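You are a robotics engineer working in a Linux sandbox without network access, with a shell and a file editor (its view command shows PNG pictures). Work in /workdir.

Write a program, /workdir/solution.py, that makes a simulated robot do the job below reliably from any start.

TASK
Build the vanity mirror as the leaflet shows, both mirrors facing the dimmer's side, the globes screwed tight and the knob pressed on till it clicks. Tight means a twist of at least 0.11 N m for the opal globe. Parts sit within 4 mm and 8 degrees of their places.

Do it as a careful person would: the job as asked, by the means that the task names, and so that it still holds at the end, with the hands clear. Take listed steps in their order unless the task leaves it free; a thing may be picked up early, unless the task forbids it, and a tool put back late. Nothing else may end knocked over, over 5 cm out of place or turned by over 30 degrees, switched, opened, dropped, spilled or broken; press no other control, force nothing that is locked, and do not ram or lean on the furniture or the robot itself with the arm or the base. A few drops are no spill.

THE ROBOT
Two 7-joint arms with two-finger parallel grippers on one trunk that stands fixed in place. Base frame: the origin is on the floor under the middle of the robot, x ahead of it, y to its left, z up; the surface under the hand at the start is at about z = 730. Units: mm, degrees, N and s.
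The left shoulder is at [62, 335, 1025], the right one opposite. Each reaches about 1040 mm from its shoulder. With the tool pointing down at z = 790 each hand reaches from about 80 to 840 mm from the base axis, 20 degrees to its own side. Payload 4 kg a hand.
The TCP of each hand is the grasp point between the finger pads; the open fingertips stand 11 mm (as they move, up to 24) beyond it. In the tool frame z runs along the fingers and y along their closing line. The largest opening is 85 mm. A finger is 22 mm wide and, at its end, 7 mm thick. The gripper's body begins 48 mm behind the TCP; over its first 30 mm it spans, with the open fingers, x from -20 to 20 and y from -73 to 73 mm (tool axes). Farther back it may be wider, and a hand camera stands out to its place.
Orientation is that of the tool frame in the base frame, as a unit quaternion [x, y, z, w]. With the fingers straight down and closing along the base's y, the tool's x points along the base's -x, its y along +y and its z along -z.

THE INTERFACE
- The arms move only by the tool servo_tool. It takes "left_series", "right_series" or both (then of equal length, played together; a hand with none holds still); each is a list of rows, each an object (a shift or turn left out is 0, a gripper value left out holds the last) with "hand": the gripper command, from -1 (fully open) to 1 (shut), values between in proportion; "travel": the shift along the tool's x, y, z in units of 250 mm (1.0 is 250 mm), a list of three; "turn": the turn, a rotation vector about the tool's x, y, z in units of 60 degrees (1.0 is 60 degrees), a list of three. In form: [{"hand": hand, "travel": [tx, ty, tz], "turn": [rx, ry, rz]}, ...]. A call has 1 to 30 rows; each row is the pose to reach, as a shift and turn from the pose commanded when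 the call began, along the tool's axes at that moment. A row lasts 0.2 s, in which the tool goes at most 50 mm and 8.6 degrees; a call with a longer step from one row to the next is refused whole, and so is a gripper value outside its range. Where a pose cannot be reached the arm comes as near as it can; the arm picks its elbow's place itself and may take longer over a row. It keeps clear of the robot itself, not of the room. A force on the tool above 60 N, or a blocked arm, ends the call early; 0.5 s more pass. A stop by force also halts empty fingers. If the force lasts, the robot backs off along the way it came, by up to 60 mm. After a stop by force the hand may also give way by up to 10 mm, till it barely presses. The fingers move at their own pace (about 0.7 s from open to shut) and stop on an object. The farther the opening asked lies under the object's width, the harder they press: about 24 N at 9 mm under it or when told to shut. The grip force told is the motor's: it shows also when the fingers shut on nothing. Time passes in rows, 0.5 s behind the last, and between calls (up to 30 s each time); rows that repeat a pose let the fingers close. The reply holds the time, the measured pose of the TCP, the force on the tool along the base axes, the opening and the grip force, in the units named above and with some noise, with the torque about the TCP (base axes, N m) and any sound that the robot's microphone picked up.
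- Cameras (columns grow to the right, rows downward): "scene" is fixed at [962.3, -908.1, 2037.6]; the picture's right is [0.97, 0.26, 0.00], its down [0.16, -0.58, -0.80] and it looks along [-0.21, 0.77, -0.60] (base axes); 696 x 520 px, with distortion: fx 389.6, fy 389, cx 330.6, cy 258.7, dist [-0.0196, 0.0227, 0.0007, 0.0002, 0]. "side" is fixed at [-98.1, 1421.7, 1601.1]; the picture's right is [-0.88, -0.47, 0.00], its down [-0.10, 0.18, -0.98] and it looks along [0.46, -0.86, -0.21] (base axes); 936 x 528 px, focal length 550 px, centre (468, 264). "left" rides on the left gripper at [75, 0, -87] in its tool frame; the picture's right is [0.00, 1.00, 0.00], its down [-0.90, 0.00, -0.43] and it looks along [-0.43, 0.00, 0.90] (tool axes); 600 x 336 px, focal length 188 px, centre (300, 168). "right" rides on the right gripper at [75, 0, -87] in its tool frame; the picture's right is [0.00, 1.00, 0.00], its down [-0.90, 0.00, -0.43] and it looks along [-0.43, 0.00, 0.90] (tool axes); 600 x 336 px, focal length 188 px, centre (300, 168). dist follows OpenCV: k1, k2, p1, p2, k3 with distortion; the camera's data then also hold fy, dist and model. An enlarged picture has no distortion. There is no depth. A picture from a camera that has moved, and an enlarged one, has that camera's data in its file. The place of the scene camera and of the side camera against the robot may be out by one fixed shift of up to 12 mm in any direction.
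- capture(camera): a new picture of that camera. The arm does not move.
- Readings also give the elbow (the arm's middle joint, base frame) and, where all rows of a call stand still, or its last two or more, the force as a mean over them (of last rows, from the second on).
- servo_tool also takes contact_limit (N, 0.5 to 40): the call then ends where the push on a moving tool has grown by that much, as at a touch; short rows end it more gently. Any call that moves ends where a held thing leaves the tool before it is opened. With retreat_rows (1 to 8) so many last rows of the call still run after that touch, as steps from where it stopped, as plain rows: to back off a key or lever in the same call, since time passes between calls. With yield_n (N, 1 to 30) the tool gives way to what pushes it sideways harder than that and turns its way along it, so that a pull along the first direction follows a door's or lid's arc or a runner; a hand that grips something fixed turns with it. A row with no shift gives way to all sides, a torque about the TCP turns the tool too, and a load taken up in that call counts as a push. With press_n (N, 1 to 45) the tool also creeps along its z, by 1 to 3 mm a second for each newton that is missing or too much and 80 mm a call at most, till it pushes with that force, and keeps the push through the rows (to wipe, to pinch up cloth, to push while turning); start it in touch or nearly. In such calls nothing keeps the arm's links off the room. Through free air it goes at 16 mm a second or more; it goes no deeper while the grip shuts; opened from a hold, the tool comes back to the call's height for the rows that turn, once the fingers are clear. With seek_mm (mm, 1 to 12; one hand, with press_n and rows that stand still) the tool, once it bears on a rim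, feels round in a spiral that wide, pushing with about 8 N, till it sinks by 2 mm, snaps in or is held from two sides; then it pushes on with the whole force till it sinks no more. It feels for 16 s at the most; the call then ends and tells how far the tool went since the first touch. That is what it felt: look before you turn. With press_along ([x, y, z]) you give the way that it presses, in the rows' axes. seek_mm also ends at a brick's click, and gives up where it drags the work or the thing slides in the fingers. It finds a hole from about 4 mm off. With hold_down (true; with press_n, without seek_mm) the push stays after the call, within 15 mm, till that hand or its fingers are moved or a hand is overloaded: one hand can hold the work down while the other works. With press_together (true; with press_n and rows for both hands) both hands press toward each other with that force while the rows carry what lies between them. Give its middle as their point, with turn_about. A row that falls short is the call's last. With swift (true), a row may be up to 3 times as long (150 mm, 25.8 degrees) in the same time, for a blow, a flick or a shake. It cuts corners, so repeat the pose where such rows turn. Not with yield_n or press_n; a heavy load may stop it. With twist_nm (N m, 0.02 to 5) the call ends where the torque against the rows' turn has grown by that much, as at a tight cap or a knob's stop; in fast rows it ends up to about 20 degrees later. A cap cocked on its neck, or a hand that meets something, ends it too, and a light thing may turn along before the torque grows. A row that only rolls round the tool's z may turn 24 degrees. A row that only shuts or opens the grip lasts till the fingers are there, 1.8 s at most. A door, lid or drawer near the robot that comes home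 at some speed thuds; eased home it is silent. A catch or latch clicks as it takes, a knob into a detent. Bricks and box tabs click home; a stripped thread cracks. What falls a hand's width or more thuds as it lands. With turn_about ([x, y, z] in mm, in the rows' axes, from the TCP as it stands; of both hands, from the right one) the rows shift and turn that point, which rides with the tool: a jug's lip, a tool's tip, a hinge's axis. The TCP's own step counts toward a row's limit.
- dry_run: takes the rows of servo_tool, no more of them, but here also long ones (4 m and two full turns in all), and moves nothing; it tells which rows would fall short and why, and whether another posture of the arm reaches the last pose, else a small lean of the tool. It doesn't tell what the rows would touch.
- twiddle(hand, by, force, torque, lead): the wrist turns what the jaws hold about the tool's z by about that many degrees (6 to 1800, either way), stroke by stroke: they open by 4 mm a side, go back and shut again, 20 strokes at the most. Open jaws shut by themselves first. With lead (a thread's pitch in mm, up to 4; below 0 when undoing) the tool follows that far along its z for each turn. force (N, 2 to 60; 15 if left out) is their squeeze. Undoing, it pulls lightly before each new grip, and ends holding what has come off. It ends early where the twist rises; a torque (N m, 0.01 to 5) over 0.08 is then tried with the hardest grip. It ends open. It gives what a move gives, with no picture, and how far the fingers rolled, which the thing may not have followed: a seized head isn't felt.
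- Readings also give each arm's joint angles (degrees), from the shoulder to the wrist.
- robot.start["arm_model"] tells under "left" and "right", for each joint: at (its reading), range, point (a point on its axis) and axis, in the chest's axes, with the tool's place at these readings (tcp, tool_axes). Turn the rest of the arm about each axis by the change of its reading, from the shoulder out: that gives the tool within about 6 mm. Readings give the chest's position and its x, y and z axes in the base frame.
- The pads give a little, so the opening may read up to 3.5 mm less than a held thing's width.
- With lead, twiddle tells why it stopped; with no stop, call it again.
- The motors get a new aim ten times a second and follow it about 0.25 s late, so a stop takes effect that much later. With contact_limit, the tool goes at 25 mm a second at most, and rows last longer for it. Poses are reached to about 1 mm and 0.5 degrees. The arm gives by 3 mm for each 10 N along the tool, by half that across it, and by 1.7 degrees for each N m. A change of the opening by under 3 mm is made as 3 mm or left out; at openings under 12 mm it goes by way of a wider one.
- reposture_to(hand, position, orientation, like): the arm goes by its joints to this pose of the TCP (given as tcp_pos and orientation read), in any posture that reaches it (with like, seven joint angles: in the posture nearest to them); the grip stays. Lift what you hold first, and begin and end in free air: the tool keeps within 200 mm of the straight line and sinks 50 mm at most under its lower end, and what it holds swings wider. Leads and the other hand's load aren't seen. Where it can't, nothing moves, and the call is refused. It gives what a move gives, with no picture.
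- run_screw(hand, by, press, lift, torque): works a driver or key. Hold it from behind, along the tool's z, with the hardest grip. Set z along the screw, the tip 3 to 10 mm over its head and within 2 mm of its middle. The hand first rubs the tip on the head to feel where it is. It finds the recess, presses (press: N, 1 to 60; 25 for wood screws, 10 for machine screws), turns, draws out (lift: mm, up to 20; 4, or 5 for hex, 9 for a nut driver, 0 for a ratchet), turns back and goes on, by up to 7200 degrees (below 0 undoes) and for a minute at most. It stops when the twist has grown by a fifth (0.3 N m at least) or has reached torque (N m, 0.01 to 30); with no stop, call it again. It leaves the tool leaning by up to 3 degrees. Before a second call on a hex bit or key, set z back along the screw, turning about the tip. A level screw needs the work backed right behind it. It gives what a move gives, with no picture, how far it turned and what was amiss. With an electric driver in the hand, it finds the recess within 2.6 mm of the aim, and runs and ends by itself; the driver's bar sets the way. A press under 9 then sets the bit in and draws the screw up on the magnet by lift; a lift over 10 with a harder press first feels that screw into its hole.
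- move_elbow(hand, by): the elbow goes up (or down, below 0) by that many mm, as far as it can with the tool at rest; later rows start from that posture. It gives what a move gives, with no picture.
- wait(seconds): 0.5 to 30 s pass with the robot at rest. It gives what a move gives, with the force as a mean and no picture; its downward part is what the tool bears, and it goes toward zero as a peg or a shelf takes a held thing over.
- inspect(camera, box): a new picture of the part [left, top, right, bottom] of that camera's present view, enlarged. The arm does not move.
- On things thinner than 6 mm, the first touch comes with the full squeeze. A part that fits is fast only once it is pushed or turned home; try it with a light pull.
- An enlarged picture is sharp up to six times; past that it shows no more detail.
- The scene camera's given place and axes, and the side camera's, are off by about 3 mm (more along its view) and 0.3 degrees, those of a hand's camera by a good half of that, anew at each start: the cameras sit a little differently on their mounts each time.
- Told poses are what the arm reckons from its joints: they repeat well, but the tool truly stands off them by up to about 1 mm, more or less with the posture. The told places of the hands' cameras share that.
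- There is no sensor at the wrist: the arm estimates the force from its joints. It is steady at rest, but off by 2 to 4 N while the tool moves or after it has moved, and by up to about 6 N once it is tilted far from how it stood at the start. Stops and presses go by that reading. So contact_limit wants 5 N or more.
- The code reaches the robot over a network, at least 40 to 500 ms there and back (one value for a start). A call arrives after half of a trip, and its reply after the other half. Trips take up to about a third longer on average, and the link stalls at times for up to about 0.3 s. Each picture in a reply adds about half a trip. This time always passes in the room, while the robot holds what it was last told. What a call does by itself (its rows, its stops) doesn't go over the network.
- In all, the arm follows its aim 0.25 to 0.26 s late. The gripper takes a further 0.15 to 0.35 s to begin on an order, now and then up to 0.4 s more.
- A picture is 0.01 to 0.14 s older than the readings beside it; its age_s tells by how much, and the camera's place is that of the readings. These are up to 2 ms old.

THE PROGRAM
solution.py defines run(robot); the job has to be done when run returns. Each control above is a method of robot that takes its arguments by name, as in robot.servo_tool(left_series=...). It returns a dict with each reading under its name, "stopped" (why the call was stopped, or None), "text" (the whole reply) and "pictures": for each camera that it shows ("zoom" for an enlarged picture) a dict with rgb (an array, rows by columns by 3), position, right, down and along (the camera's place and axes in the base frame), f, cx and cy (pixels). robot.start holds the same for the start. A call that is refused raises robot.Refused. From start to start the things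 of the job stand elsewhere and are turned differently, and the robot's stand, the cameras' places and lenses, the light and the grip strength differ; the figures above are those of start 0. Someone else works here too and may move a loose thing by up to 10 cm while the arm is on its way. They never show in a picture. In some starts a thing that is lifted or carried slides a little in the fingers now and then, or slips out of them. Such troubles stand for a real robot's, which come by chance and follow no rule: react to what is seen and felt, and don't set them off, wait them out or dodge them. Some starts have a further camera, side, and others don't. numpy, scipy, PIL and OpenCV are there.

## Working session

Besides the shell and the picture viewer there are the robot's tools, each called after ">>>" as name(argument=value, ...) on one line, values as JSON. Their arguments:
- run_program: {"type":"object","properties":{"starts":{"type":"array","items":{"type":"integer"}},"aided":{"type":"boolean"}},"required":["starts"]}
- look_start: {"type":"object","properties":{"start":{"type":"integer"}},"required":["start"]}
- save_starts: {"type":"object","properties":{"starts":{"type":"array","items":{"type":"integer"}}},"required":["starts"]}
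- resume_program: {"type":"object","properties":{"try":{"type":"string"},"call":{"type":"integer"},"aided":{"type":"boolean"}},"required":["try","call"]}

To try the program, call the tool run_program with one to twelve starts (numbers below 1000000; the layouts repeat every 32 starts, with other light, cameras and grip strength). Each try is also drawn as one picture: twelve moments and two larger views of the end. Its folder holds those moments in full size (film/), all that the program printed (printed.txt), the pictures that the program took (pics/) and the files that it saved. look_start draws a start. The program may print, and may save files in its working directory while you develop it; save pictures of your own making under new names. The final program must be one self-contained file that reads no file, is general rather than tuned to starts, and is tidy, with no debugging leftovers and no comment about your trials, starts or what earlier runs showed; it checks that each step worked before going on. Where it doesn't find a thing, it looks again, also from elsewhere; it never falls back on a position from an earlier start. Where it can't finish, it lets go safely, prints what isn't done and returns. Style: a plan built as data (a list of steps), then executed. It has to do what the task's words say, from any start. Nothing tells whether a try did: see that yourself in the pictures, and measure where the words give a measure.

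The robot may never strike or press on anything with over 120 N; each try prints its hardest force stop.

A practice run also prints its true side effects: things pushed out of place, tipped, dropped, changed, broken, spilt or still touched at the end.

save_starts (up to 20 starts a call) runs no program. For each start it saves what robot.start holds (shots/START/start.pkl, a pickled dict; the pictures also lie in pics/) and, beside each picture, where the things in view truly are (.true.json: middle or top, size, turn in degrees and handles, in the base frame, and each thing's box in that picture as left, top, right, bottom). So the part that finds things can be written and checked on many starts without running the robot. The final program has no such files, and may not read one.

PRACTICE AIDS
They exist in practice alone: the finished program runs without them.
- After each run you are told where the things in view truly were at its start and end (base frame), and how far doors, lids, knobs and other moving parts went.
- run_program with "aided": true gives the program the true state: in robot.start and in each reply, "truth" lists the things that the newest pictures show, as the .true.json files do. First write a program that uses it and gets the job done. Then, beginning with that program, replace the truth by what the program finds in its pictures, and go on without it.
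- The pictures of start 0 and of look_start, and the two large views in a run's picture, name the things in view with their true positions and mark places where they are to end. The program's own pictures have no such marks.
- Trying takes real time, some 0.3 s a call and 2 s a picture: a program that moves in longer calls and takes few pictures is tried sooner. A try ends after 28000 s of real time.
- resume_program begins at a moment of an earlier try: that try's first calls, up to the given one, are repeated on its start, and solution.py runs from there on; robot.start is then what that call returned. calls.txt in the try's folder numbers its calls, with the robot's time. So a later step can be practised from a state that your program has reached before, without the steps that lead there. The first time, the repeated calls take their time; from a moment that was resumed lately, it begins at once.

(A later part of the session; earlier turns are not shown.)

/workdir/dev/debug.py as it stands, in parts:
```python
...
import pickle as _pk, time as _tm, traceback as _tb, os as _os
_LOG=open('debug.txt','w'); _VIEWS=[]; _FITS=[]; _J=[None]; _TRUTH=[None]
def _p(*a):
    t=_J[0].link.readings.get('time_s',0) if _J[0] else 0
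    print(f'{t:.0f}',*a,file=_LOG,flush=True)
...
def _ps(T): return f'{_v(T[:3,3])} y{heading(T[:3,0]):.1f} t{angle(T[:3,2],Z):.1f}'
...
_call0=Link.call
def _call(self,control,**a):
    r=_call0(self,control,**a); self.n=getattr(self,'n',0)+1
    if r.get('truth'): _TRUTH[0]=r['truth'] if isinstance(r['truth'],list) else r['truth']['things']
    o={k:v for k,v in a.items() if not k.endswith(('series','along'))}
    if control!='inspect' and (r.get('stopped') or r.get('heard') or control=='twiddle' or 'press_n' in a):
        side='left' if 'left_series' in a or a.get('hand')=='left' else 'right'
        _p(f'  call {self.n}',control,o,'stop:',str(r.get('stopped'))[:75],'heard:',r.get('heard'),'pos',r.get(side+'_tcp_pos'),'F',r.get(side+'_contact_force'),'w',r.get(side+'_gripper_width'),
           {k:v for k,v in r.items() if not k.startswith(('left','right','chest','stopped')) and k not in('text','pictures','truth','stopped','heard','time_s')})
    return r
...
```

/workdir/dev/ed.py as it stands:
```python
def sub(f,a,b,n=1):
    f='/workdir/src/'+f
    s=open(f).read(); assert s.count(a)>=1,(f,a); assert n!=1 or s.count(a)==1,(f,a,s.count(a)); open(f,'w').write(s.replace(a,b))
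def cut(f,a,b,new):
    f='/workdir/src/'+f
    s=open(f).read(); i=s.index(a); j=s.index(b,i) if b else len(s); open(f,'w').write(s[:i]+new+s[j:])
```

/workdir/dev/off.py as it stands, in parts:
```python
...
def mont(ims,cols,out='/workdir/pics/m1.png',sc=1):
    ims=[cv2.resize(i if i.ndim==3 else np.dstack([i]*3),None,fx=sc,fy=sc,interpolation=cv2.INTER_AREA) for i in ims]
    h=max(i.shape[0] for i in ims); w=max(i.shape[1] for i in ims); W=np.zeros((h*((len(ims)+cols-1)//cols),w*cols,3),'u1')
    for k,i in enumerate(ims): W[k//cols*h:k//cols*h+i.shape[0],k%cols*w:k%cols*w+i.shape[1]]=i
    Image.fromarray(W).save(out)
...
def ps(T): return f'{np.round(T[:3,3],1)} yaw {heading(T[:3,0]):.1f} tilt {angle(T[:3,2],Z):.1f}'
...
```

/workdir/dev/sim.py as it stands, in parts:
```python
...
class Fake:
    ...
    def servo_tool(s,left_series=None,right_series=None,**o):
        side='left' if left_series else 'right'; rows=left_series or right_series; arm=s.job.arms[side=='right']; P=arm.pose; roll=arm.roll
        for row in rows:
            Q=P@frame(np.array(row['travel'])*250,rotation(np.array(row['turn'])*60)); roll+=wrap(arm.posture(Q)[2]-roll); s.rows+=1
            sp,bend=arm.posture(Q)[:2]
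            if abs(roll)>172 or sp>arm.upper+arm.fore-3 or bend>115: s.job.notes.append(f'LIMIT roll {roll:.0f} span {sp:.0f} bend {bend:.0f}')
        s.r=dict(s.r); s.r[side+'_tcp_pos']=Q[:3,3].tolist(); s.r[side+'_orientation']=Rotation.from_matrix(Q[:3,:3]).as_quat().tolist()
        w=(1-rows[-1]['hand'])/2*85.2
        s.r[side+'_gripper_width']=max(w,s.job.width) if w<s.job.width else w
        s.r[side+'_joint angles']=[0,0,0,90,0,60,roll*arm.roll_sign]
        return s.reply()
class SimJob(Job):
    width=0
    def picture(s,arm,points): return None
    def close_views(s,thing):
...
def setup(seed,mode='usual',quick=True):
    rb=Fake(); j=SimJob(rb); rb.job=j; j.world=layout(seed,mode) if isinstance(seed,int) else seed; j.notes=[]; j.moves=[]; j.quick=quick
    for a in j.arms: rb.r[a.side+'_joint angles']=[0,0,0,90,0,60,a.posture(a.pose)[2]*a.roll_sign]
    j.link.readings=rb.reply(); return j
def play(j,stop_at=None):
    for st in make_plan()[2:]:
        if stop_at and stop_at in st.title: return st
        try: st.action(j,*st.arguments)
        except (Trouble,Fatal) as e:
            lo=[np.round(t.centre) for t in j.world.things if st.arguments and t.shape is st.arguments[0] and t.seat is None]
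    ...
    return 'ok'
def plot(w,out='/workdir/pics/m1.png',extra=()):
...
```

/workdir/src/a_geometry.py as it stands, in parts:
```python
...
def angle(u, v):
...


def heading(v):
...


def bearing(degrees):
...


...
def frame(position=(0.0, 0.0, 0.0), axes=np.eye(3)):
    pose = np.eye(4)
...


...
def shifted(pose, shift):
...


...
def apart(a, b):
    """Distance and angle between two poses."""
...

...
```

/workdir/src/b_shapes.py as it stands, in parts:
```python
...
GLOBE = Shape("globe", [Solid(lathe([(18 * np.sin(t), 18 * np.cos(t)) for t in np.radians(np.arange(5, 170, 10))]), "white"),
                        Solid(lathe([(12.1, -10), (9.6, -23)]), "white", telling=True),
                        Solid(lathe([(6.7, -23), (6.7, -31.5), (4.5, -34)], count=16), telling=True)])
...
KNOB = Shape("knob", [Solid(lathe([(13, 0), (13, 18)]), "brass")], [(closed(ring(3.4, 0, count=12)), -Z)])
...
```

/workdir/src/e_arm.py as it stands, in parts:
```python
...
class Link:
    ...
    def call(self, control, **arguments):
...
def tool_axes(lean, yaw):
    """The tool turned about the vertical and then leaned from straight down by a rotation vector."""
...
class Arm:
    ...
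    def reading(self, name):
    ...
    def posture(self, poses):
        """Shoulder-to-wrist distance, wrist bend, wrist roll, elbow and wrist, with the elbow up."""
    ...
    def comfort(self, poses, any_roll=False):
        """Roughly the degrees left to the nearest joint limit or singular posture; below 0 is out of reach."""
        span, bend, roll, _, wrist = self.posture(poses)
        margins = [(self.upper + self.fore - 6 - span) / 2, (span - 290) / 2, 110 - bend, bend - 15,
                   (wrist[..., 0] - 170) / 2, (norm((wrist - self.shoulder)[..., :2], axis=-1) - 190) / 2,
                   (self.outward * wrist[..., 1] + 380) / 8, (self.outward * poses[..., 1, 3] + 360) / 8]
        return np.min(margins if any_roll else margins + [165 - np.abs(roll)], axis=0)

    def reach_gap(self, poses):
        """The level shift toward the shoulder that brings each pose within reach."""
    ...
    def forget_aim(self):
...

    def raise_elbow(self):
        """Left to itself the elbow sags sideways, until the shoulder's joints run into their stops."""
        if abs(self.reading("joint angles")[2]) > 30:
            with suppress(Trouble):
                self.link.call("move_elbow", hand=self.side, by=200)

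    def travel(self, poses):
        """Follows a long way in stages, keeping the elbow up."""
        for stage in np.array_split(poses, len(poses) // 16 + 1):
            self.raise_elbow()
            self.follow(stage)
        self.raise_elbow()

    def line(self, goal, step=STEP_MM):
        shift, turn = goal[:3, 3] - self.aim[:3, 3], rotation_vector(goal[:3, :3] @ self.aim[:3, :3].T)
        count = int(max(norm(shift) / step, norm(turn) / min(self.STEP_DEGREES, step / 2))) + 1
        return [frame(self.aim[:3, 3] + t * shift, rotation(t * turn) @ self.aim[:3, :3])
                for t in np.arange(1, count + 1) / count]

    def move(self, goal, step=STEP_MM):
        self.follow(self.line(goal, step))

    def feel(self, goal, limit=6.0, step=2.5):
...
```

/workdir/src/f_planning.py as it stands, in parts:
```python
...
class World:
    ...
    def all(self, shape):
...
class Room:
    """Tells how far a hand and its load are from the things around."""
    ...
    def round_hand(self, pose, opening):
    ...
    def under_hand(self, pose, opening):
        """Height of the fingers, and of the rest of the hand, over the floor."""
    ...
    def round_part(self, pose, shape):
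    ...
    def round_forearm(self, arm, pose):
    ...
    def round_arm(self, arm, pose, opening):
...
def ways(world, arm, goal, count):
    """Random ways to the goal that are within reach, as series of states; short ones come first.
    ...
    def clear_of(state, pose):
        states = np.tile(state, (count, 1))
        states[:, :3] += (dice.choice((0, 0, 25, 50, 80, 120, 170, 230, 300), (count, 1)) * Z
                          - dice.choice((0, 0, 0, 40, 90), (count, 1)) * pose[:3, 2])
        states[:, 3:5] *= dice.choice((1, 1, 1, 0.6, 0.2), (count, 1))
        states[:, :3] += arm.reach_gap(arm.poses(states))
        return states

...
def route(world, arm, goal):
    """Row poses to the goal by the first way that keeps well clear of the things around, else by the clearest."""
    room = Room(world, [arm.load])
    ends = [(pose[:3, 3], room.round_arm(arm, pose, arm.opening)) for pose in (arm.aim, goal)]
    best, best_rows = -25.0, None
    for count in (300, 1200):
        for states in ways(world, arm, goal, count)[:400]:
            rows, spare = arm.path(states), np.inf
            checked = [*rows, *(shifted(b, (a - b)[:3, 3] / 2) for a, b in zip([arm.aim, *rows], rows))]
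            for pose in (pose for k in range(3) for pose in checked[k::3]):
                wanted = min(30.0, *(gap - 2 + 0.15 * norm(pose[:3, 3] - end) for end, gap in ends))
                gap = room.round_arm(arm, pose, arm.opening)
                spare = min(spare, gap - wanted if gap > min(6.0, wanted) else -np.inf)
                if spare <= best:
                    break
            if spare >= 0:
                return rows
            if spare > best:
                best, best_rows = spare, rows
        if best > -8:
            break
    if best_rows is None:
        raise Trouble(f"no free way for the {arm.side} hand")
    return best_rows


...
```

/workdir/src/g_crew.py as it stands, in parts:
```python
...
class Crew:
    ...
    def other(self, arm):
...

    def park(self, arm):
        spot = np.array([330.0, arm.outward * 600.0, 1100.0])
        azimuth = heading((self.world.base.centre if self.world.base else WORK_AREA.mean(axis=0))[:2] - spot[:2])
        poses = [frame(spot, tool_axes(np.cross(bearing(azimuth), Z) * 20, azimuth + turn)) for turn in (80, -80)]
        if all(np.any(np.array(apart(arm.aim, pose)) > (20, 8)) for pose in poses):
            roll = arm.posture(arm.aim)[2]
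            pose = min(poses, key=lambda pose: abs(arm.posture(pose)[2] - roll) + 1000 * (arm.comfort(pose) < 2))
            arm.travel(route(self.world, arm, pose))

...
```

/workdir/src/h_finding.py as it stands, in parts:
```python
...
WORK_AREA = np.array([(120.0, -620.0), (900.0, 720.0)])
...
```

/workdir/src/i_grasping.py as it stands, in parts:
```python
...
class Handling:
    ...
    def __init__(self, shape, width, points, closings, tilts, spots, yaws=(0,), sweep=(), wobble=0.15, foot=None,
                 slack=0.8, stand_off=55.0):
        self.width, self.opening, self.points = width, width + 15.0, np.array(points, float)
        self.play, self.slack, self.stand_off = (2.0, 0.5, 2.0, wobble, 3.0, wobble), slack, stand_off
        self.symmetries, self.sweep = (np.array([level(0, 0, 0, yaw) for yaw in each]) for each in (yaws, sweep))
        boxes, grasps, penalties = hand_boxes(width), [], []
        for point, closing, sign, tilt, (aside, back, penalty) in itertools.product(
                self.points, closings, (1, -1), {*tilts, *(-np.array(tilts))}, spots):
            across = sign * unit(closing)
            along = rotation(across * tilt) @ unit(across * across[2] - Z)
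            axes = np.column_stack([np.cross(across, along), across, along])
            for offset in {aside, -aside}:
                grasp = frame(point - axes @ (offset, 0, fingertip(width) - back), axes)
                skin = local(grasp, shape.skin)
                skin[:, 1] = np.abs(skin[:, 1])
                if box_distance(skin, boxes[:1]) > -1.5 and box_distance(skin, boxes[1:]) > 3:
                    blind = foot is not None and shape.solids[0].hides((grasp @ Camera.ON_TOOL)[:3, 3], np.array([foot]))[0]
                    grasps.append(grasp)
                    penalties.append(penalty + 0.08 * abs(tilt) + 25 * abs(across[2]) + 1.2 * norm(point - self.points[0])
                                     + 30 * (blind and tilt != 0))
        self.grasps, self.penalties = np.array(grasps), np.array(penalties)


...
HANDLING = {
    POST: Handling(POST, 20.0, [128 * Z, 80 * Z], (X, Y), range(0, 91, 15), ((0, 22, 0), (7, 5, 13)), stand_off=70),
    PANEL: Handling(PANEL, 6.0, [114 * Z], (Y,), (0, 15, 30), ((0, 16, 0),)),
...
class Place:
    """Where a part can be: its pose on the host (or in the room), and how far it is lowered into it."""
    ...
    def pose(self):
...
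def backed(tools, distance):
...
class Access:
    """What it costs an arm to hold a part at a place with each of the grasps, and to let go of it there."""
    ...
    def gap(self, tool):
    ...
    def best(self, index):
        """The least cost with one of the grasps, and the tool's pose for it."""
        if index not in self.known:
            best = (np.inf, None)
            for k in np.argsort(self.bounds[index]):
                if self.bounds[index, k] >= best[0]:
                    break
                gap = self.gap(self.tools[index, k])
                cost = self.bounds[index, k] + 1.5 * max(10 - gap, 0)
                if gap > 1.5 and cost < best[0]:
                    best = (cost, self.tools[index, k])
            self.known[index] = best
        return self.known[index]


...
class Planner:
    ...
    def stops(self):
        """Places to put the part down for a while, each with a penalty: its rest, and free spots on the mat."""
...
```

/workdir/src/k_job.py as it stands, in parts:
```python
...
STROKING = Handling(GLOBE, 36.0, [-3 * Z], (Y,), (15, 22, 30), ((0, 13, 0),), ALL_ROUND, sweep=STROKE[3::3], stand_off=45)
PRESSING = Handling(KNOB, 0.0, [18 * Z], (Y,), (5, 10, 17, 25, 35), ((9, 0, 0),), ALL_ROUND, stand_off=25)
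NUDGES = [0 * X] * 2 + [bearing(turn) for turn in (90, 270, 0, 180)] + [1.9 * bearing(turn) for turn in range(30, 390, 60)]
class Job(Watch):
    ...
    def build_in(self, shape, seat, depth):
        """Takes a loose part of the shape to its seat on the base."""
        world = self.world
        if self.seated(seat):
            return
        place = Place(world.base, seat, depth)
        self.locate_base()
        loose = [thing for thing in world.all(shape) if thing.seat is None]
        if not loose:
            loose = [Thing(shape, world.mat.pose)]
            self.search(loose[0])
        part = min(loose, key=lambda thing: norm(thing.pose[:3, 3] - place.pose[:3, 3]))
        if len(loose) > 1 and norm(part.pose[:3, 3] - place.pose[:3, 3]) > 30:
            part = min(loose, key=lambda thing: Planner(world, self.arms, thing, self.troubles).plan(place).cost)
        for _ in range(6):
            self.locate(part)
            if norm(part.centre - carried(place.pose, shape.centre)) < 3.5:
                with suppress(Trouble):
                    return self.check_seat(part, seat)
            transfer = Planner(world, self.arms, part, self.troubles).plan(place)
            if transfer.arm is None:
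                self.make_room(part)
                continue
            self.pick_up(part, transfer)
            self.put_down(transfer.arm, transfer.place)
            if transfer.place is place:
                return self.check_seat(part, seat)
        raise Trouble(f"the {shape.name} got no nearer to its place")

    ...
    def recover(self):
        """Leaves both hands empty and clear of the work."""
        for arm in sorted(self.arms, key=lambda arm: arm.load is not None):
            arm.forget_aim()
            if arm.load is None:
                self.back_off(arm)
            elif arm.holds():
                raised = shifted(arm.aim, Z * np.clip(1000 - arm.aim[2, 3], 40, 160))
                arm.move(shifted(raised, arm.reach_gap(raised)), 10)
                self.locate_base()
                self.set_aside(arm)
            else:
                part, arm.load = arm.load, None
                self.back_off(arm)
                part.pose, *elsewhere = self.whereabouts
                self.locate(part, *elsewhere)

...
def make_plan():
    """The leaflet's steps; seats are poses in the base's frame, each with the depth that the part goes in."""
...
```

```bash
cd /workdir; export PYTHONPATH=$PYTHONPATH:/workdir/dev; pkill -f dev/sim.py; python - <<'E'
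from ed import *
sub('i_grasping.py','> -1.5 and','> -1.2 and')
sub('k_job.py','(5, 10, 17, 25, 35)','(6, 10, 17, 25, 35)')
E
python - <<'E'
from sim import *
j=setup(46); play(j,'press the'); w=j.world; k=w.all(KNOB)[0]; print(ps(k.pose))
room=Room(w,[k])
for arm in j.arms:
    a=Access(room,arm,PRESSING,Place(None,k.pose),PRESSING.grasps)
    res=[]
    for i,g in enumerate(PRESSING.grasps):
        for s in range(24):
            t=a.tools[i,s]; gp=room.round_hand(t,15)
            if gp>1.5: res.append((round(float(min(arm.comfort(t),arm.comfort(backed(t,25)))),1),round(angle(g[:3,2],-Z)),round(gp,1),round(a.gap(t),1),np.round(arm.posture(t)[:3]), round(room.round_forearm(arm,t))))
    print(arm.side,sorted(res,key=lambda r:-r[0])[:6])
j=setup(216,'usual',False)
try:
    for st in make_plan()[2:]: st.action(j,*st.arguments)
except Trouble: 
    print(traceback.format_exc()[-900:]); arm=j.arms[1]; print(ps(arm.aim),arm.load,arm.opening,arm.comfort(arm.aim),arm.posture(arm.aim)[:3],Room(j.world,[arm.load]).round_arm(arm,arm.aim,arm.opening))
    import sys; tb=sys.exc_info()[2]
    while tb.tb_next: tb=tb.tb_next
    L=tb.tb_frame.f_locals; g=L['goal']; print(ps(g),arm.comfort(g),arm.posture(g)[:3],L['ends'],len(ways(j.world,arm,g,1200)))
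E
```

```text
[629.8  32.6 768. ] yaw 133.6 tilt 0.0
left [(-2.3, 35, np.float64(7.5), np.float64(5.6), array([724., 101., 122.]), 40), (-2.3, 35, np.float64(7.5), np.float64(5.6), array([724., 101., -58.]), 40), (-2.3, 35, np.float64(7.5), np.float64(5.6), array([724., 101., 122.]), 40), (-2.3, 35, np.float64(7.5), np.float64(5.6), array([724., 101., -58.]), 40), (-4.3, 25, np.float64(9.2), np.float64(9.2), array([728., 103., -49.]), 40), (-4.3, 25, np.float64(9.2), np.float64(9.2), array([728., 103., -49.]), 40)]
right [(-6.3, 35, np.float64(9.0), np.float64(6.9), array([ 734.,  104., -111.]), 40), (-6.3, 35, np.float64(9.0), np.float64(6.9), array([734., 104.,  69.]), 40), (-6.3, 35, np.float64(9.0), np.float64(6.9), array([ 734.,  104., -111.]), 40), (-6.3, 35, np.float64(9.0), np.float64(6.9), array([734., 104.,  69.]), 40), (-12.8, 25, np.float64(9.2), np.float64(9.2), array([747., 109.,  59.]), 31), (-12.8, 25, np.float64(6.1), np.float64(1.9), array([ 747.,  109., -121.]), 31)]
Traceback (most recent call last):
  File "<stdin>", line 14, in <module>
  File "<string>", line 1803, in build_in
  File "/workdir/dev/sim.py", line 77, in put_down
    s.place=place; s.moves.append(arm.load.shape.name[:4]+('' if place.host is s.world.base else '>rest' if place.host else '>mat')+f'{angle(arm.in_hand[2,:3],-Z):.0f}'); Job.put_down(s,arm,place)
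                                                                                                                                                                           ~~~~~~~~~~~~^^^^^^^^^^^^^
  File "<string>", line 1713, in put_down
  File "/workdir/dev/sim.py", line 81, in go
    else: Job.go(s,arm,pose)
          ~~~~~~^^^^^^^^^^^^
  File "<string>", line 1008, in go
  File "<string>", line 953, in route
off.Trouble: no free way for the right hand

[ 500.7 -118.1  795. ] yaw -39.4 tilt 129.5 Thing(shape=<off.Shape object at 0x7f1705b3b360>, pose=array([[-2.58046332e-01, -6.34356268e-01, -7.28700361e-01,
         5.09122928e+02],
       [ 2.11752473e-01, -7.73040830e-01,  5.97970538e-01,
        -1.25053421e+02],
       [-9.42641491e-01,  0.00000000e+00,  3.33806859e-01,
         7.54000000e+02],
       [ 0.00000000e+00,  0.00000000e+00,  0.00000000e+00,
         1.00000000e+00]]), seat=None, clicked=False) 36.0 11.062619669024997 (array(445.62298057), np.float64(55.05191021107675), np.float64(153.937380330975)) 3.0587309588322285
[ 547.    38.5 1009.3] yaw 126.0 tilt 160.0 18.38738180312015 (array(679.96968441), np.float64(91.61261819687985), np.float64(-79.02331736586788)) [(array([ 500.67768466, -118.12326503,  795.00563246]), np.float64(3.0587309588322285)), (array([ 547.02759664,   38.54780784, 1009.30422281]), np.float64(34.56634262413608))] 443
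```

```bash
cd /workdir; export PYTHONPATH=$PYTHONPATH:/workdir/dev; python - <<'E'
from ed import *
sub('k_job.py','(6, 10, 17, 25, 35), ((9, 0, 0),)','(6, 10, 17, 25, 35, 45, 55), ((10, 0, 0),)')
cut('f_planning.py','                wanted = min(30.0','                if spare <= best','''                wanted, needed = (min(most, *(gap - 1.5 + growth * norm(pose[:3, 3] - end) for end, gap in ends))
                                  for most, growth in ((30.0, 0.15), (6.0, 0.02)))
                gap = room.round_arm(arm, pose, arm.opening)
                spare = min(spare, gap - wanted if gap > needed else -np.inf)
''')
sub('f_planning.py','best, best_rows = -25.0, None','best, best_rows = -30.0, None')
E
export OMP_NUM_THREADS=1 OPENBLAS_NUM_THREADS=1; (python dev/sim.py 46 47; python dev/sim.py 216 217 usual full) > /tmp/s0.txt 2>&1 &
python - <<'E'
from sim import *
ims=[]
for seed in (104,111,114,116):
    j=setup(seed,'fallen'); print(play(j)[:50]); plot(j.world); ims.append(np.array(Image.open('/workdir/pics/m1.png'))[100:750,:900])
mont(ims,2,sc=0.6)
E
wait; cat /tmp/s0.txt
```

```text
FAIL stand the second post in the base: no grasp t
FAIL stand the second post in the base: no grasp t
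FAIL stand the second post in the base: no grasp t
FAIL stand the second post in the base: no grasp t
46 ok | post0 post0 mirr0 ligh0 glob35 glob35 glob54 glob72 magn>rest75 magn10 knob25 | [] 20s 618
216 FAIL set globe 3 in its socket: no free way for the right hand [array([ 515., -130.,  751.]), array([559., -95., 751.])] base [565.2  73.  766. ] yaw -144.0 tilt 0.0 | post0 post0 mirr0 ligh0 glob50 glob70 glob20 | [] 16s 899
```

View /workdir/pics/m1.png

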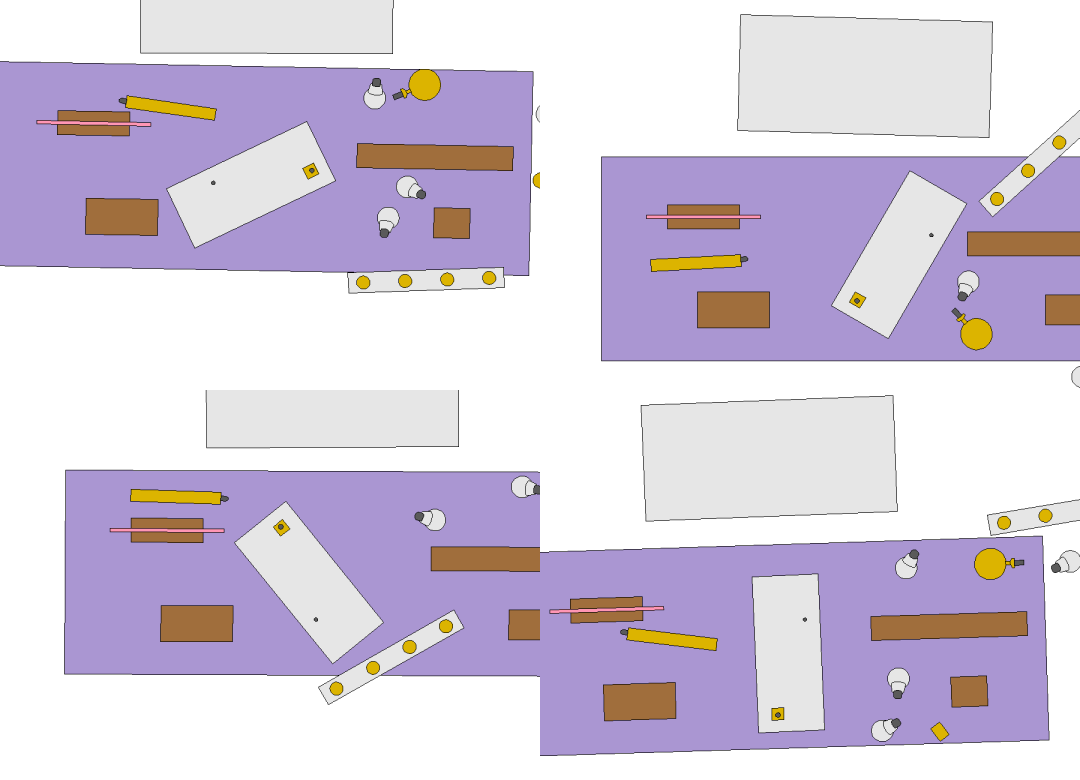

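```bash
cd /workdir; export PYTHONPATH=$PYTHONPATH:/workdir/dev; python - <<'E'
from ed import *
sub('i_grasping.py','[128 * Z, 80 * Z]','[128 * Z, 80 * Z, 30 * Z]')
E
python - <<'E'
from sim import *
j=setup(216,'usual',False)
try:
    for st in make_plan()[2:]: st.action(j,*st.arguments)
except Trouble: 
    arm=j.arms[1]
    import sys; tb=sys.exc_info()[2]
    while tb.tb_next: tb=tb.tb_next
    L=tb.tb_frame.f_locals; g=L['goal']; room=L['room']
    def parts(p): 
        held=p@arm.in_hand
        return [round(float(x),1) for x in (room.round_hand(p,arm.opening),room.round_forearm(arm,p),*room.under_hand(p,arm.opening),room.round_part(held,GLOBE))]
    for dz in (-32,-20,-10,0,10,25,50,80,120): print(dz,parts(shifted(arm.aim,Z*dz)),parts(backed(arm.aim,max(dz,0))))
    plot(j.world); print(np.round(arm.aim,2))
E
```

```text
-32 [3.1, 40.0, 3.8, 20.4, 3.4] [3.1, 40.0, 35.8, 52.4, 9.3]
-20 [3.1, 40.0, 15.8, 32.4, 5.0] [3.1, 40.0, 35.8, 52.4, 9.3]
-10 [3.1, 40.0, 25.8, 42.4, 7.6] [3.1, 40.0, 35.8, 52.4, 9.3]
0 [3.1, 40.0, 35.8, 52.4, 9.3] [3.1, 40.0, 35.8, 52.4, 9.3]
10 [3.1, 40.0, 45.8, 62.4, 13.7] [3.1, 40.0, 42.1, 58.7, 14.4]
25 [-3.5, 40.0, 60.8, 77.4, 23.7] [3.1, 40.0, 51.7, 68.3, 21.3]
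50 [-15.9, 40.0, 85.8, 102.4, 40.0] [-6.8, 40.0, 67.6, 84.2, 40.0]
80 [-8.5, 40.0, 115.8, 132.4, 40.0] [-6.8, 40.0, 86.7, 103.3, 40.0]
120 [15.2, 40.0, 155.8, 172.4, 40.0] [5.5, 40.0, 112.1, 128.7, 39.1]
[[ 4.9000e-01 -6.3000e-01  6.0000e-01  5.0068e+02]
 [-4.0000e-01 -7.7000e-01 -4.9000e-01 -1.1812e+02]
 [ 7.7000e-01  0.0000e+00 -6.4000e-01  7.9501e+02]
 [ 0.0000e+00  0.0000e+00  0.0000e+00  1.0000e+00]]
```

```bash
cd /workdir; export PYTHONPATH=$PYTHONPATH:/workdir/dev; python - <<'E'
from ed import *
sub('f_planning.py','''                          - dice.choice((0, 0, 0, 40, 90), (count, 1)) * pose[:3, 2])
''','''                          - dice.choice((0, 0, 0, 40, 90), (count, 1)) * pose[:3, 2]
                          + dice.choice((0, 0, 0, 20, 50), (count, 1)) * dice.normal(size=(count, 3)) * (1, 1, 0))
''')
sub('i_grasping.py','1.5 * max(10 - gap, 0)','1.5 * max(10 - gap, 0) + 6 * max(5 - gap, 0)')
sub('e_arm.py','bend - 15,','bend - 22,')
cut('e_arm.py','    def raise_elbow(self):','    def travel','''    def raise_elbow(self):
        """Left to itself the elbow sags sideways, until the shoulder's joints run into their stops."""
        if norm(self.reading("elbow") - self.posture(self.pose)[3]) > 60:
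            with suppress(Trouble):
                self.link.call("move_elbow", hand=self.side, by=200)

    def rise(self, height):
        raised = shifted(self.aim, Z * max(height - self.aim[2, 3], 0))
        self.move(shifted(raised, self.reach_gap(raised)), 15)

    def unwind(self, pose):
        """Where the wrist has folded over to its other side, the arm rises and goes to the pose in the usual posture."""
        joints = self.reading("joint angles")
        if joints[5] < 0 or abs(joints[4]) > 140:
            with suppress(Trouble):
                self.rise(1080)
            like = [-self.outward * -45.0, 20.0, 0.0, 80.0, 0.0, 75.0, self.roll_sign * float(self.posture(pose)[2])]
            self.link.call("reposture_to", hand=self.side, position=pose[:3, 3].tolist(),
                           orientation=Rotation.from_matrix(pose[:3, :3]).as_quat().tolist(), like=like)
            self.forget_aim()

''')
sub('e_arm.py','-self.outward * -45.0','self.outward * 45.0')
cut('g_crew.py','    def park(self','    def picture','''    def parking_pose(self, arm):
        spot = np.array([330.0, arm.outward * 600.0, 1100.0])
        azimuth = heading((self.world.base.centre if self.world.base else WORK_AREA.mean(axis=0))[:2] - spot[:2])
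        poses = [frame(spot, tool_axes(np.cross(bearing(azimuth), Z) * 20, azimuth + turn)) for turn in (80, -80)]
        return min(poses, key=lambda pose: abs(arm.posture(pose)[2] - arm.posture(arm.aim)[2]) + 1000 * (arm.comfort(pose) < 2))

    def park(self, arm):
        pose = self.parking_pose(arm)
        arm.unwind(pose)
        if np.any(np.array(apart(arm.aim, pose)) > (20, 8)):
            arm.travel(route(self.world, arm, pose))

    def go(self, arm, pose):
        self.park(self.other(arm))
        arm.unwind(self.parking_pose(arm))
        arm.travel(route(self.world, arm, pose))

''')
sub('k_job.py','''                raised = shifted(arm.aim, Z * np.clip(1000 - arm.aim[2, 3], 40, 160))
                arm.move(shifted(raised, arm.reach_gap(raised)), 10)
''','''                with suppress(Trouble):
                    arm.rise(arm.aim[2, 3] + np.clip(1000 - arm.aim[2, 3], 40, 160))
''')
s=open('/workdir/dev/debug.py').read()
s=s.replace("""    r=_call0(self,control,**a); self.n=getattr(self,'n',0)+1
""","""    r0=self.readings; r=_call0(self,control,**a); self.n=getattr(self,'n',0)+1
    if 'left_tcp_pos' in r and _J[0]:
        for arm in _J[0].arms:
            k=arm.side+'_joint angles'; e=arm.side+'_elbow'; m=arm.posture(arm.pose)
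            if r[k]!=r0[k] and max(abs(np.array(r[k])-r0[k]))>.5: _JL.write(f"{self.n} {control} {arm.side} {r[k]} model {m[0]:.0f} {m[1]:.0f} {m[2]:.0f} eoff {norm(r[e]-m[3]):.0f} {_ps(arm.pose)}\\n"); _JL.flush()
            if r[k][5]*r0[k][5]<0: _p('  FLIP',self.n,control,arm.side,r0[k],r[k])
""").replace("_LOG=open('debug.txt','w');","_LOG=open('debug.txt','w'); _JL=open('joints.txt','w');").replace("control=='twiddle'","control in('twiddle','reposture_to')")
open('/workdir/dev/debug.py','w').write(s)
s=open('/workdir/dev/sim.py').read()
s=s.replace("        s.r[side+'_joint angles']=[0,0,0,90,0,60,roll*arm.roll_sign]\n","        s.r[side+'_joint angles']=[0,0,0,90,0,60,roll*arm.roll_sign]; s.r[side+'_elbow']=arm.posture(Q)[3].tolist()\n")
open('/workdir/dev/sim.py','w').write(s)
E
dev/build.sh
export OMP_NUM_THREADS=1 OPENBLAS_NUM_THREADS=1; python dev/sim.py 216 217 usual full;  (timeout 1500 python dev/sim.py 300 400 usual full > /tmp/s0.txt 2>&1 &)
```

```text
2108 solution.py
216 ok | post0 post0 mirr0 ligh0 glob70 glob35 glob20 glob42 magn>rest0 magn17 knob17 | ['LIMIT roll -174 span 508 bend 76', 'LIMIT roll -172 span 498 bend 76'] 31s 1701
```

```bash
cd /workdir; ls; ls runs | tail; wc -l src/*.py; cat /tmp/s0.txt | tail -30; pgrep -af sim.py
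```

```text
dev
pics
runs
shots
solution.py
src
start0
018_start3
019_start3
020_start1
020_start10
020_start3
020_start4
020_start5
020_start6
020_start8
020_start9
   118 src/a_geometry.py
   149 src/b_shapes.py
   108 src/c_pictures.py
   221 src/d_fitting.py
   221 src/e_arm.py
   182 src/f_planning.py
    52 src/g_crew.py
   156 src/h_finding.py
   213 src/i_grasping.py
   212 src/j_watch.py
   375 src/k_job.py
  2007 total
300 ok | post0 post0 mirr0 ligh0 glob20 glob20 glob70 glob42 magn25 knob17 | ['LIMIT roll -174 span 509 bend 76', 'LIMIT roll -172 span 499 bend 76'] 19s 1504
4777 timeout 1500 python dev/sim.py 300 400 usual full
```

```bash
cd /workdir; cat dev/build.sh; cat src/e_arm.py
```

```text
#!/bin/bash
# build.sh [final]
cd /workdir
if [ "$1" = final ]; then cat src/*.py > solution.py; else cat src/*.py dev/debug.py "$@" > solution.py; fi
python -m pyflakes solution.py 2>/dev/null | head; python -c "import ast;ast.parse(open('solution.py').read())"; wc -l solution.py

# ---------------------------------------------------------------- arms

class Link:
    """The robot's controls, remembering the newest readings and the sounds heard."""

    def __init__(self, robot):
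        self.robot, self.readings, self.sounds = robot, robot.start, []

    def call(self, control, **arguments):
        try:
            reply = getattr(self.robot, control)(**arguments)
        except self.robot.Refused as refusal:
            raise Trouble(f"{control} was refused: {refusal}") from refusal
        if "left_tcp_pos" in reply:
            self.readings = reply
        if reply.get("heard"):
            self.sounds.append(str(reply["heard"]))
        return reply


def tool_axes(lean, yaw):
    """The tool turned about the vertical and then leaned from straight down by a rotation vector."""
    return rotation(lean) @ rotation(Z * yaw) @ HAND_DOWN


class Arm:
    STEP_MM, STEP_DEGREES, ROWS = 42.0, 8.0, 20
    FULL_OPENING = 85.2

    def __init__(self, link, side):
        self.link, self.side = link, side
        start = link.robot.start
        model = start["arm_model"][side]
        joints = np.array(model["point"], float)
        shoulder = np.array([joints[0, 0], joints[0, 1], joints[1, 2]])
        self.shoulder = np.array(start["chest position"]) + shoulder @ np.array(start["chest axes"])
        self.upper, self.fore = norm(joints[3] - shoulder), norm(joints[5] - joints[3])
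        self.hand = norm(model["tcp"] - joints[5])
        self.roll_sign = np.sign(np.dot(model["axis"][6], model["tool_axes"][2]))
        self.outward = np.sign(self.shoulder[1])
        self.aim, self.trust = self.pose, 3
        self.asked = self.opening
        self.camera = Camera(link, side)
        self.load = self.in_hand = self.as_gripped = None

    def reading(self, name):
        return self.link.readings[f"{self.side}_{name}"]

    @property
    def pose(self):
        return frame(self.reading("tcp_pos"), Rotation.from_quat(self.reading("orientation")).as_matrix())

    @property
    def opening(self):
        return float(np.clip(self.reading("gripper_width"), 0.0, self.FULL_OPENING))

    @property
    def roll(self):
        return self.roll_sign * self.reading("joint angles")[6]

    def holds(self):
        return self.opening > HANDLING[self.load.shape].width - 4.5

    def boxes(self, fingers_only):
        """The corners, in the tool frame, of boxes round the fingers and palm, or round all up to the elbow."""
        boxes = hand_boxes(self.opening)
        corners = [block(*box.T) * (1, side, 1) for box in (boxes[:5] if fingers_only else boxes) for side in (1, -1)]
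        if not fingers_only:
            cube = block(*[(-45, 45)] * 3)
            corners.append(np.vstack([cube - Z * self.hand, cube + local(self.pose, np.array(self.reading("elbow")))]))
        return corners

    def posture(self, poses):
        """Shoulder-to-wrist distance, wrist bend, wrist roll, elbow and wrist, with the elbow up."""
        along = poses[..., :3, 2]
        wrist = poses[..., :3, 3] - self.hand * along
        span = norm(wrist - self.shoulder, axis=-1, keepdims=True)
        line = (wrist - self.shoulder) / span
        ahead = np.minimum((self.upper ** 2 - self.fore ** 2 + span ** 2) / (2 * span), self.upper)
        elbow = self.shoulder + ahead * line + np.sqrt(self.upper ** 2 - ahead ** 2) * unit(Z - line[..., 2:] * line)
        forearm = unit(wrist - elbow)
        roll = np.degrees(np.arctan2(-np.sum(forearm * poses[..., :3, 1], axis=-1),
                                     np.sum(forearm * poses[..., :3, 0], axis=-1)))
        return span[..., 0], angle(forearm, along), roll, elbow, wrist

    def comfort(self, poses, any_roll=False):
        """Roughly the degrees left to the nearest joint limit or singular posture; below 0 is out of reach."""
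        span, bend, roll, _, wrist = self.posture(poses)
        margins = [(self.upper + self.fore - 6 - span) / 2, (span - 290) / 2, 110 - bend, bend - 22,
                   (wrist[..., 0] - 170) / 2, (norm((wrist - self.shoulder)[..., :2], axis=-1) - 190) / 2,
                   (self.outward * wrist[..., 1] + 380) / 8, (self.outward * poses[..., 1, 3] + 360) / 8]
        return np.min(margins if any_roll else margins + [165 - np.abs(roll)], axis=0)

    def reach_gap(self, poses):
        """The level shift toward the shoulder that brings each pose within reach."""
        offset = self.posture(poses)[4] - self.shoulder
        limit = np.sqrt(np.maximum((self.upper + self.fore - 20) ** 2 - offset[..., 2:] ** 2, 0.0))
        return -unit(offset * (1, 1, 0)) * np.maximum(norm(offset[..., :2], axis=-1, keepdims=True) - limit, 0.0)

    def state(self, pose, near_roll=0.0):
        """A pose as position, lean and wrist roll; a straight line between two of these keeps the roll in its range."""
        return np.array([*pose[:3, 3], *swing(-Z, pose[:3, 2])[:2], near_roll + wrap(self.posture(pose)[2] - near_roll)])

    def poses(self, states):
        flat = states.reshape(-1, 6)
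        poses = np.tile(np.eye(4), (len(flat), 1, 1))
        poses[:, :3, :3] = Rotation.from_rotvec(flat[:, 3:] * (1, 1, 0), degrees=True).as_matrix() @ HAND_DOWN
        poses[:, :3, 3] = flat[:, :3]
        rolls = flat[:, 5] - self.posture(poses)[2]
        poses[:, :3, :3] = poses[:, :3, :3] @ Rotation.from_rotvec(rolls[:, None] * Z, degrees=True).as_matrix()
        return poses.reshape(*states.shape[:-1], 4, 4)

    def strides(self, poses):
        """How many rows it takes from each pose of a series to the next."""
        before, after = poses[..., :-1, :3, :], poses[..., 1:, :3, :]
        turn = np.degrees(np.arccos(np.clip((np.sum(before[..., :3] * after[..., :3], axis=(-1, -2)) - 1) / 2, -1, 1)))
        return np.maximum(norm(after[..., 3] - before[..., 3], axis=-1) / self.STEP_MM, turn / self.STEP_DEGREES)

    def path(self, states):
        """Row poses along straight legs through the states."""
        shares, rows = np.linspace(0, 1, 40), []
        for a, b in zip(states, states[1:]):
            progress = np.cumsum([0, *self.strides(self.poses(a + shares[:, None] * (b - a)))])
            marks = np.linspace(0, progress[-1], int(progress[-1] + 0.999) + 1)[1:]
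            rows += [a + share * (b - a) for share in np.interp(marks, progress, shares)]
        return self.poses(np.array(rows or states[-1:]))

    def rows(self, poses):
        grip = float(np.clip(1 - 2 * self.asked / self.FULL_OPENING, -1, 1))
        steps = [inv(self.aim) @ pose for pose in poses]
        return {f"{self.side}_series": [{"hand": grip, "travel": (step[:3, 3] / 250).tolist(),
                                         "turn": (rotation_vector(step[:3, :3]) / 60).tolist()} for step in steps]}

    def send(self, poses, **options):
        """Plays rows and keeps track of the commanded pose, which a stop or a press leaves uncertain."""
        reply = self.link.call("servo_tool", **self.rows(poses), **options)
        self.aim = poses[-1]
        distance, turn = apart(self.aim, self.pose)
        if reply["stopped"] or "press_n" in options or distance > 3 or turn > 2:
            self.forget_aim()
        elif self.trust < 3 and not options:
            self.trust += 1
            error = inv(self.aim) @ self.pose
            self.aim = self.aim @ frame(error[:3, 3] / self.trust, rotation(rotation_vector(error[:3, :3]) / self.trust))
        return reply

    def forget_aim(self):
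        self.aim, self.trust = self.pose, 0

    def follow(self, poses):
        """Moves through free air and checks that the tool got there."""
        for first in range(0, len(poses), self.ROWS):
            rows = list(poses[first:first + self.ROWS])
            if norm(rows[0][:3, 3] - self.aim[:3, 3]) > 48 or apart(rows[0], self.aim)[1] > 8.4:
                rows = self.line(rows[0]) + rows[1:]
            unsure = self.trust == 0
            reply = self.send(rows[:30])
            distance, turn = apart(rows[-1], self.pose)
            if reply["stopped"] or distance > (30 if unsure else 12) or turn > 8:
                raise Trouble(f"the {self.side} hand did not get through: {reply['stopped'] or 'it fell short'}")

    def raise_elbow(self):
        """Left to itself the elbow sags sideways, until the shoulder's joints run into their stops."""
        if norm(self.reading("elbow") - self.posture(self.pose)[3]) > 60:
            with suppress(Trouble):
                self.link.call("move_elbow", hand=self.side, by=200)

    def rise(self, height):
        raised = shifted(self.aim, Z * max(height - self.aim[2, 3], 0))
        self.move(shifted(raised, self.reach_gap(raised)), 15)

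    def unwind(self, pose):
        """Where the wrist has folded over to its other side, the arm rises and goes to the pose in the usual posture."""
        joints = self.reading("joint angles")
        if joints[5] < 0 or abs(joints[4]) > 140:
            with suppress(Trouble):
                self.rise(1080)
            like = [self.outward * 45.0, 20.0, 0.0, 80.0, 0.0, 75.0, self.roll_sign * float(self.posture(pose)[2])]
            self.link.call("reposture_to", hand=self.side, position=pose[:3, 3].tolist(),
                           orientation=Rotation.from_matrix(pose[:3, :3]).as_quat().tolist(), like=like)
            self.forget_aim()

    def travel(self, poses):
        """Follows a long way in stages, keeping the elbow up."""
        for stage in np.array_split(poses, len(poses) // 16 + 1):
            self.raise_elbow()
            self.follow(stage)
        self.raise_elbow()

    def line(self, goal, step=STEP_MM):
        shift, turn = goal[:3, 3] - self.aim[:3, 3], rotation_vector(goal[:3, :3] @ self.aim[:3, :3].T)
        count = int(max(norm(shift) / step, norm(turn) / min(self.STEP_DEGREES, step / 2))) + 1
        return [frame(self.aim[:3, 3] + t * shift, rotation(t * turn) @ self.aim[:3, :3])
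                for t in np.arange(1, count + 1) / count]

    def move(self, goal, step=STEP_MM):
        self.follow(self.line(goal, step))

    def feel(self, goal, limit=6.0, step=2.5):
        """Moves in a line until the tool is there or touches something; tells whether it touched."""
        poses = self.line(goal, step)
        return any(self.send(poses[first:first + 30], contact_limit=limit)["stopped"]
                   for first in range(0, len(poses), 30))

    def press_down(self, force, rows=8, **options):
        return self.send([self.aim] * rows, press_n=force, press_along=(-Z @ self.aim[:3, :3]).tolist(), **options)

    def twiddle(self, by, **options):
        reply = self.link.call("twiddle", hand=self.side, by=by, **options)
        self.asked = self.opening
        self.forget_aim()
        return reply

    def fingers(self, opening):
        if abs(opening - self.asked) > 1:
            self.asked = opening
            trust = self.trust
            self.send([self.aim])
            self.trust = min(trust, self.trust)
```

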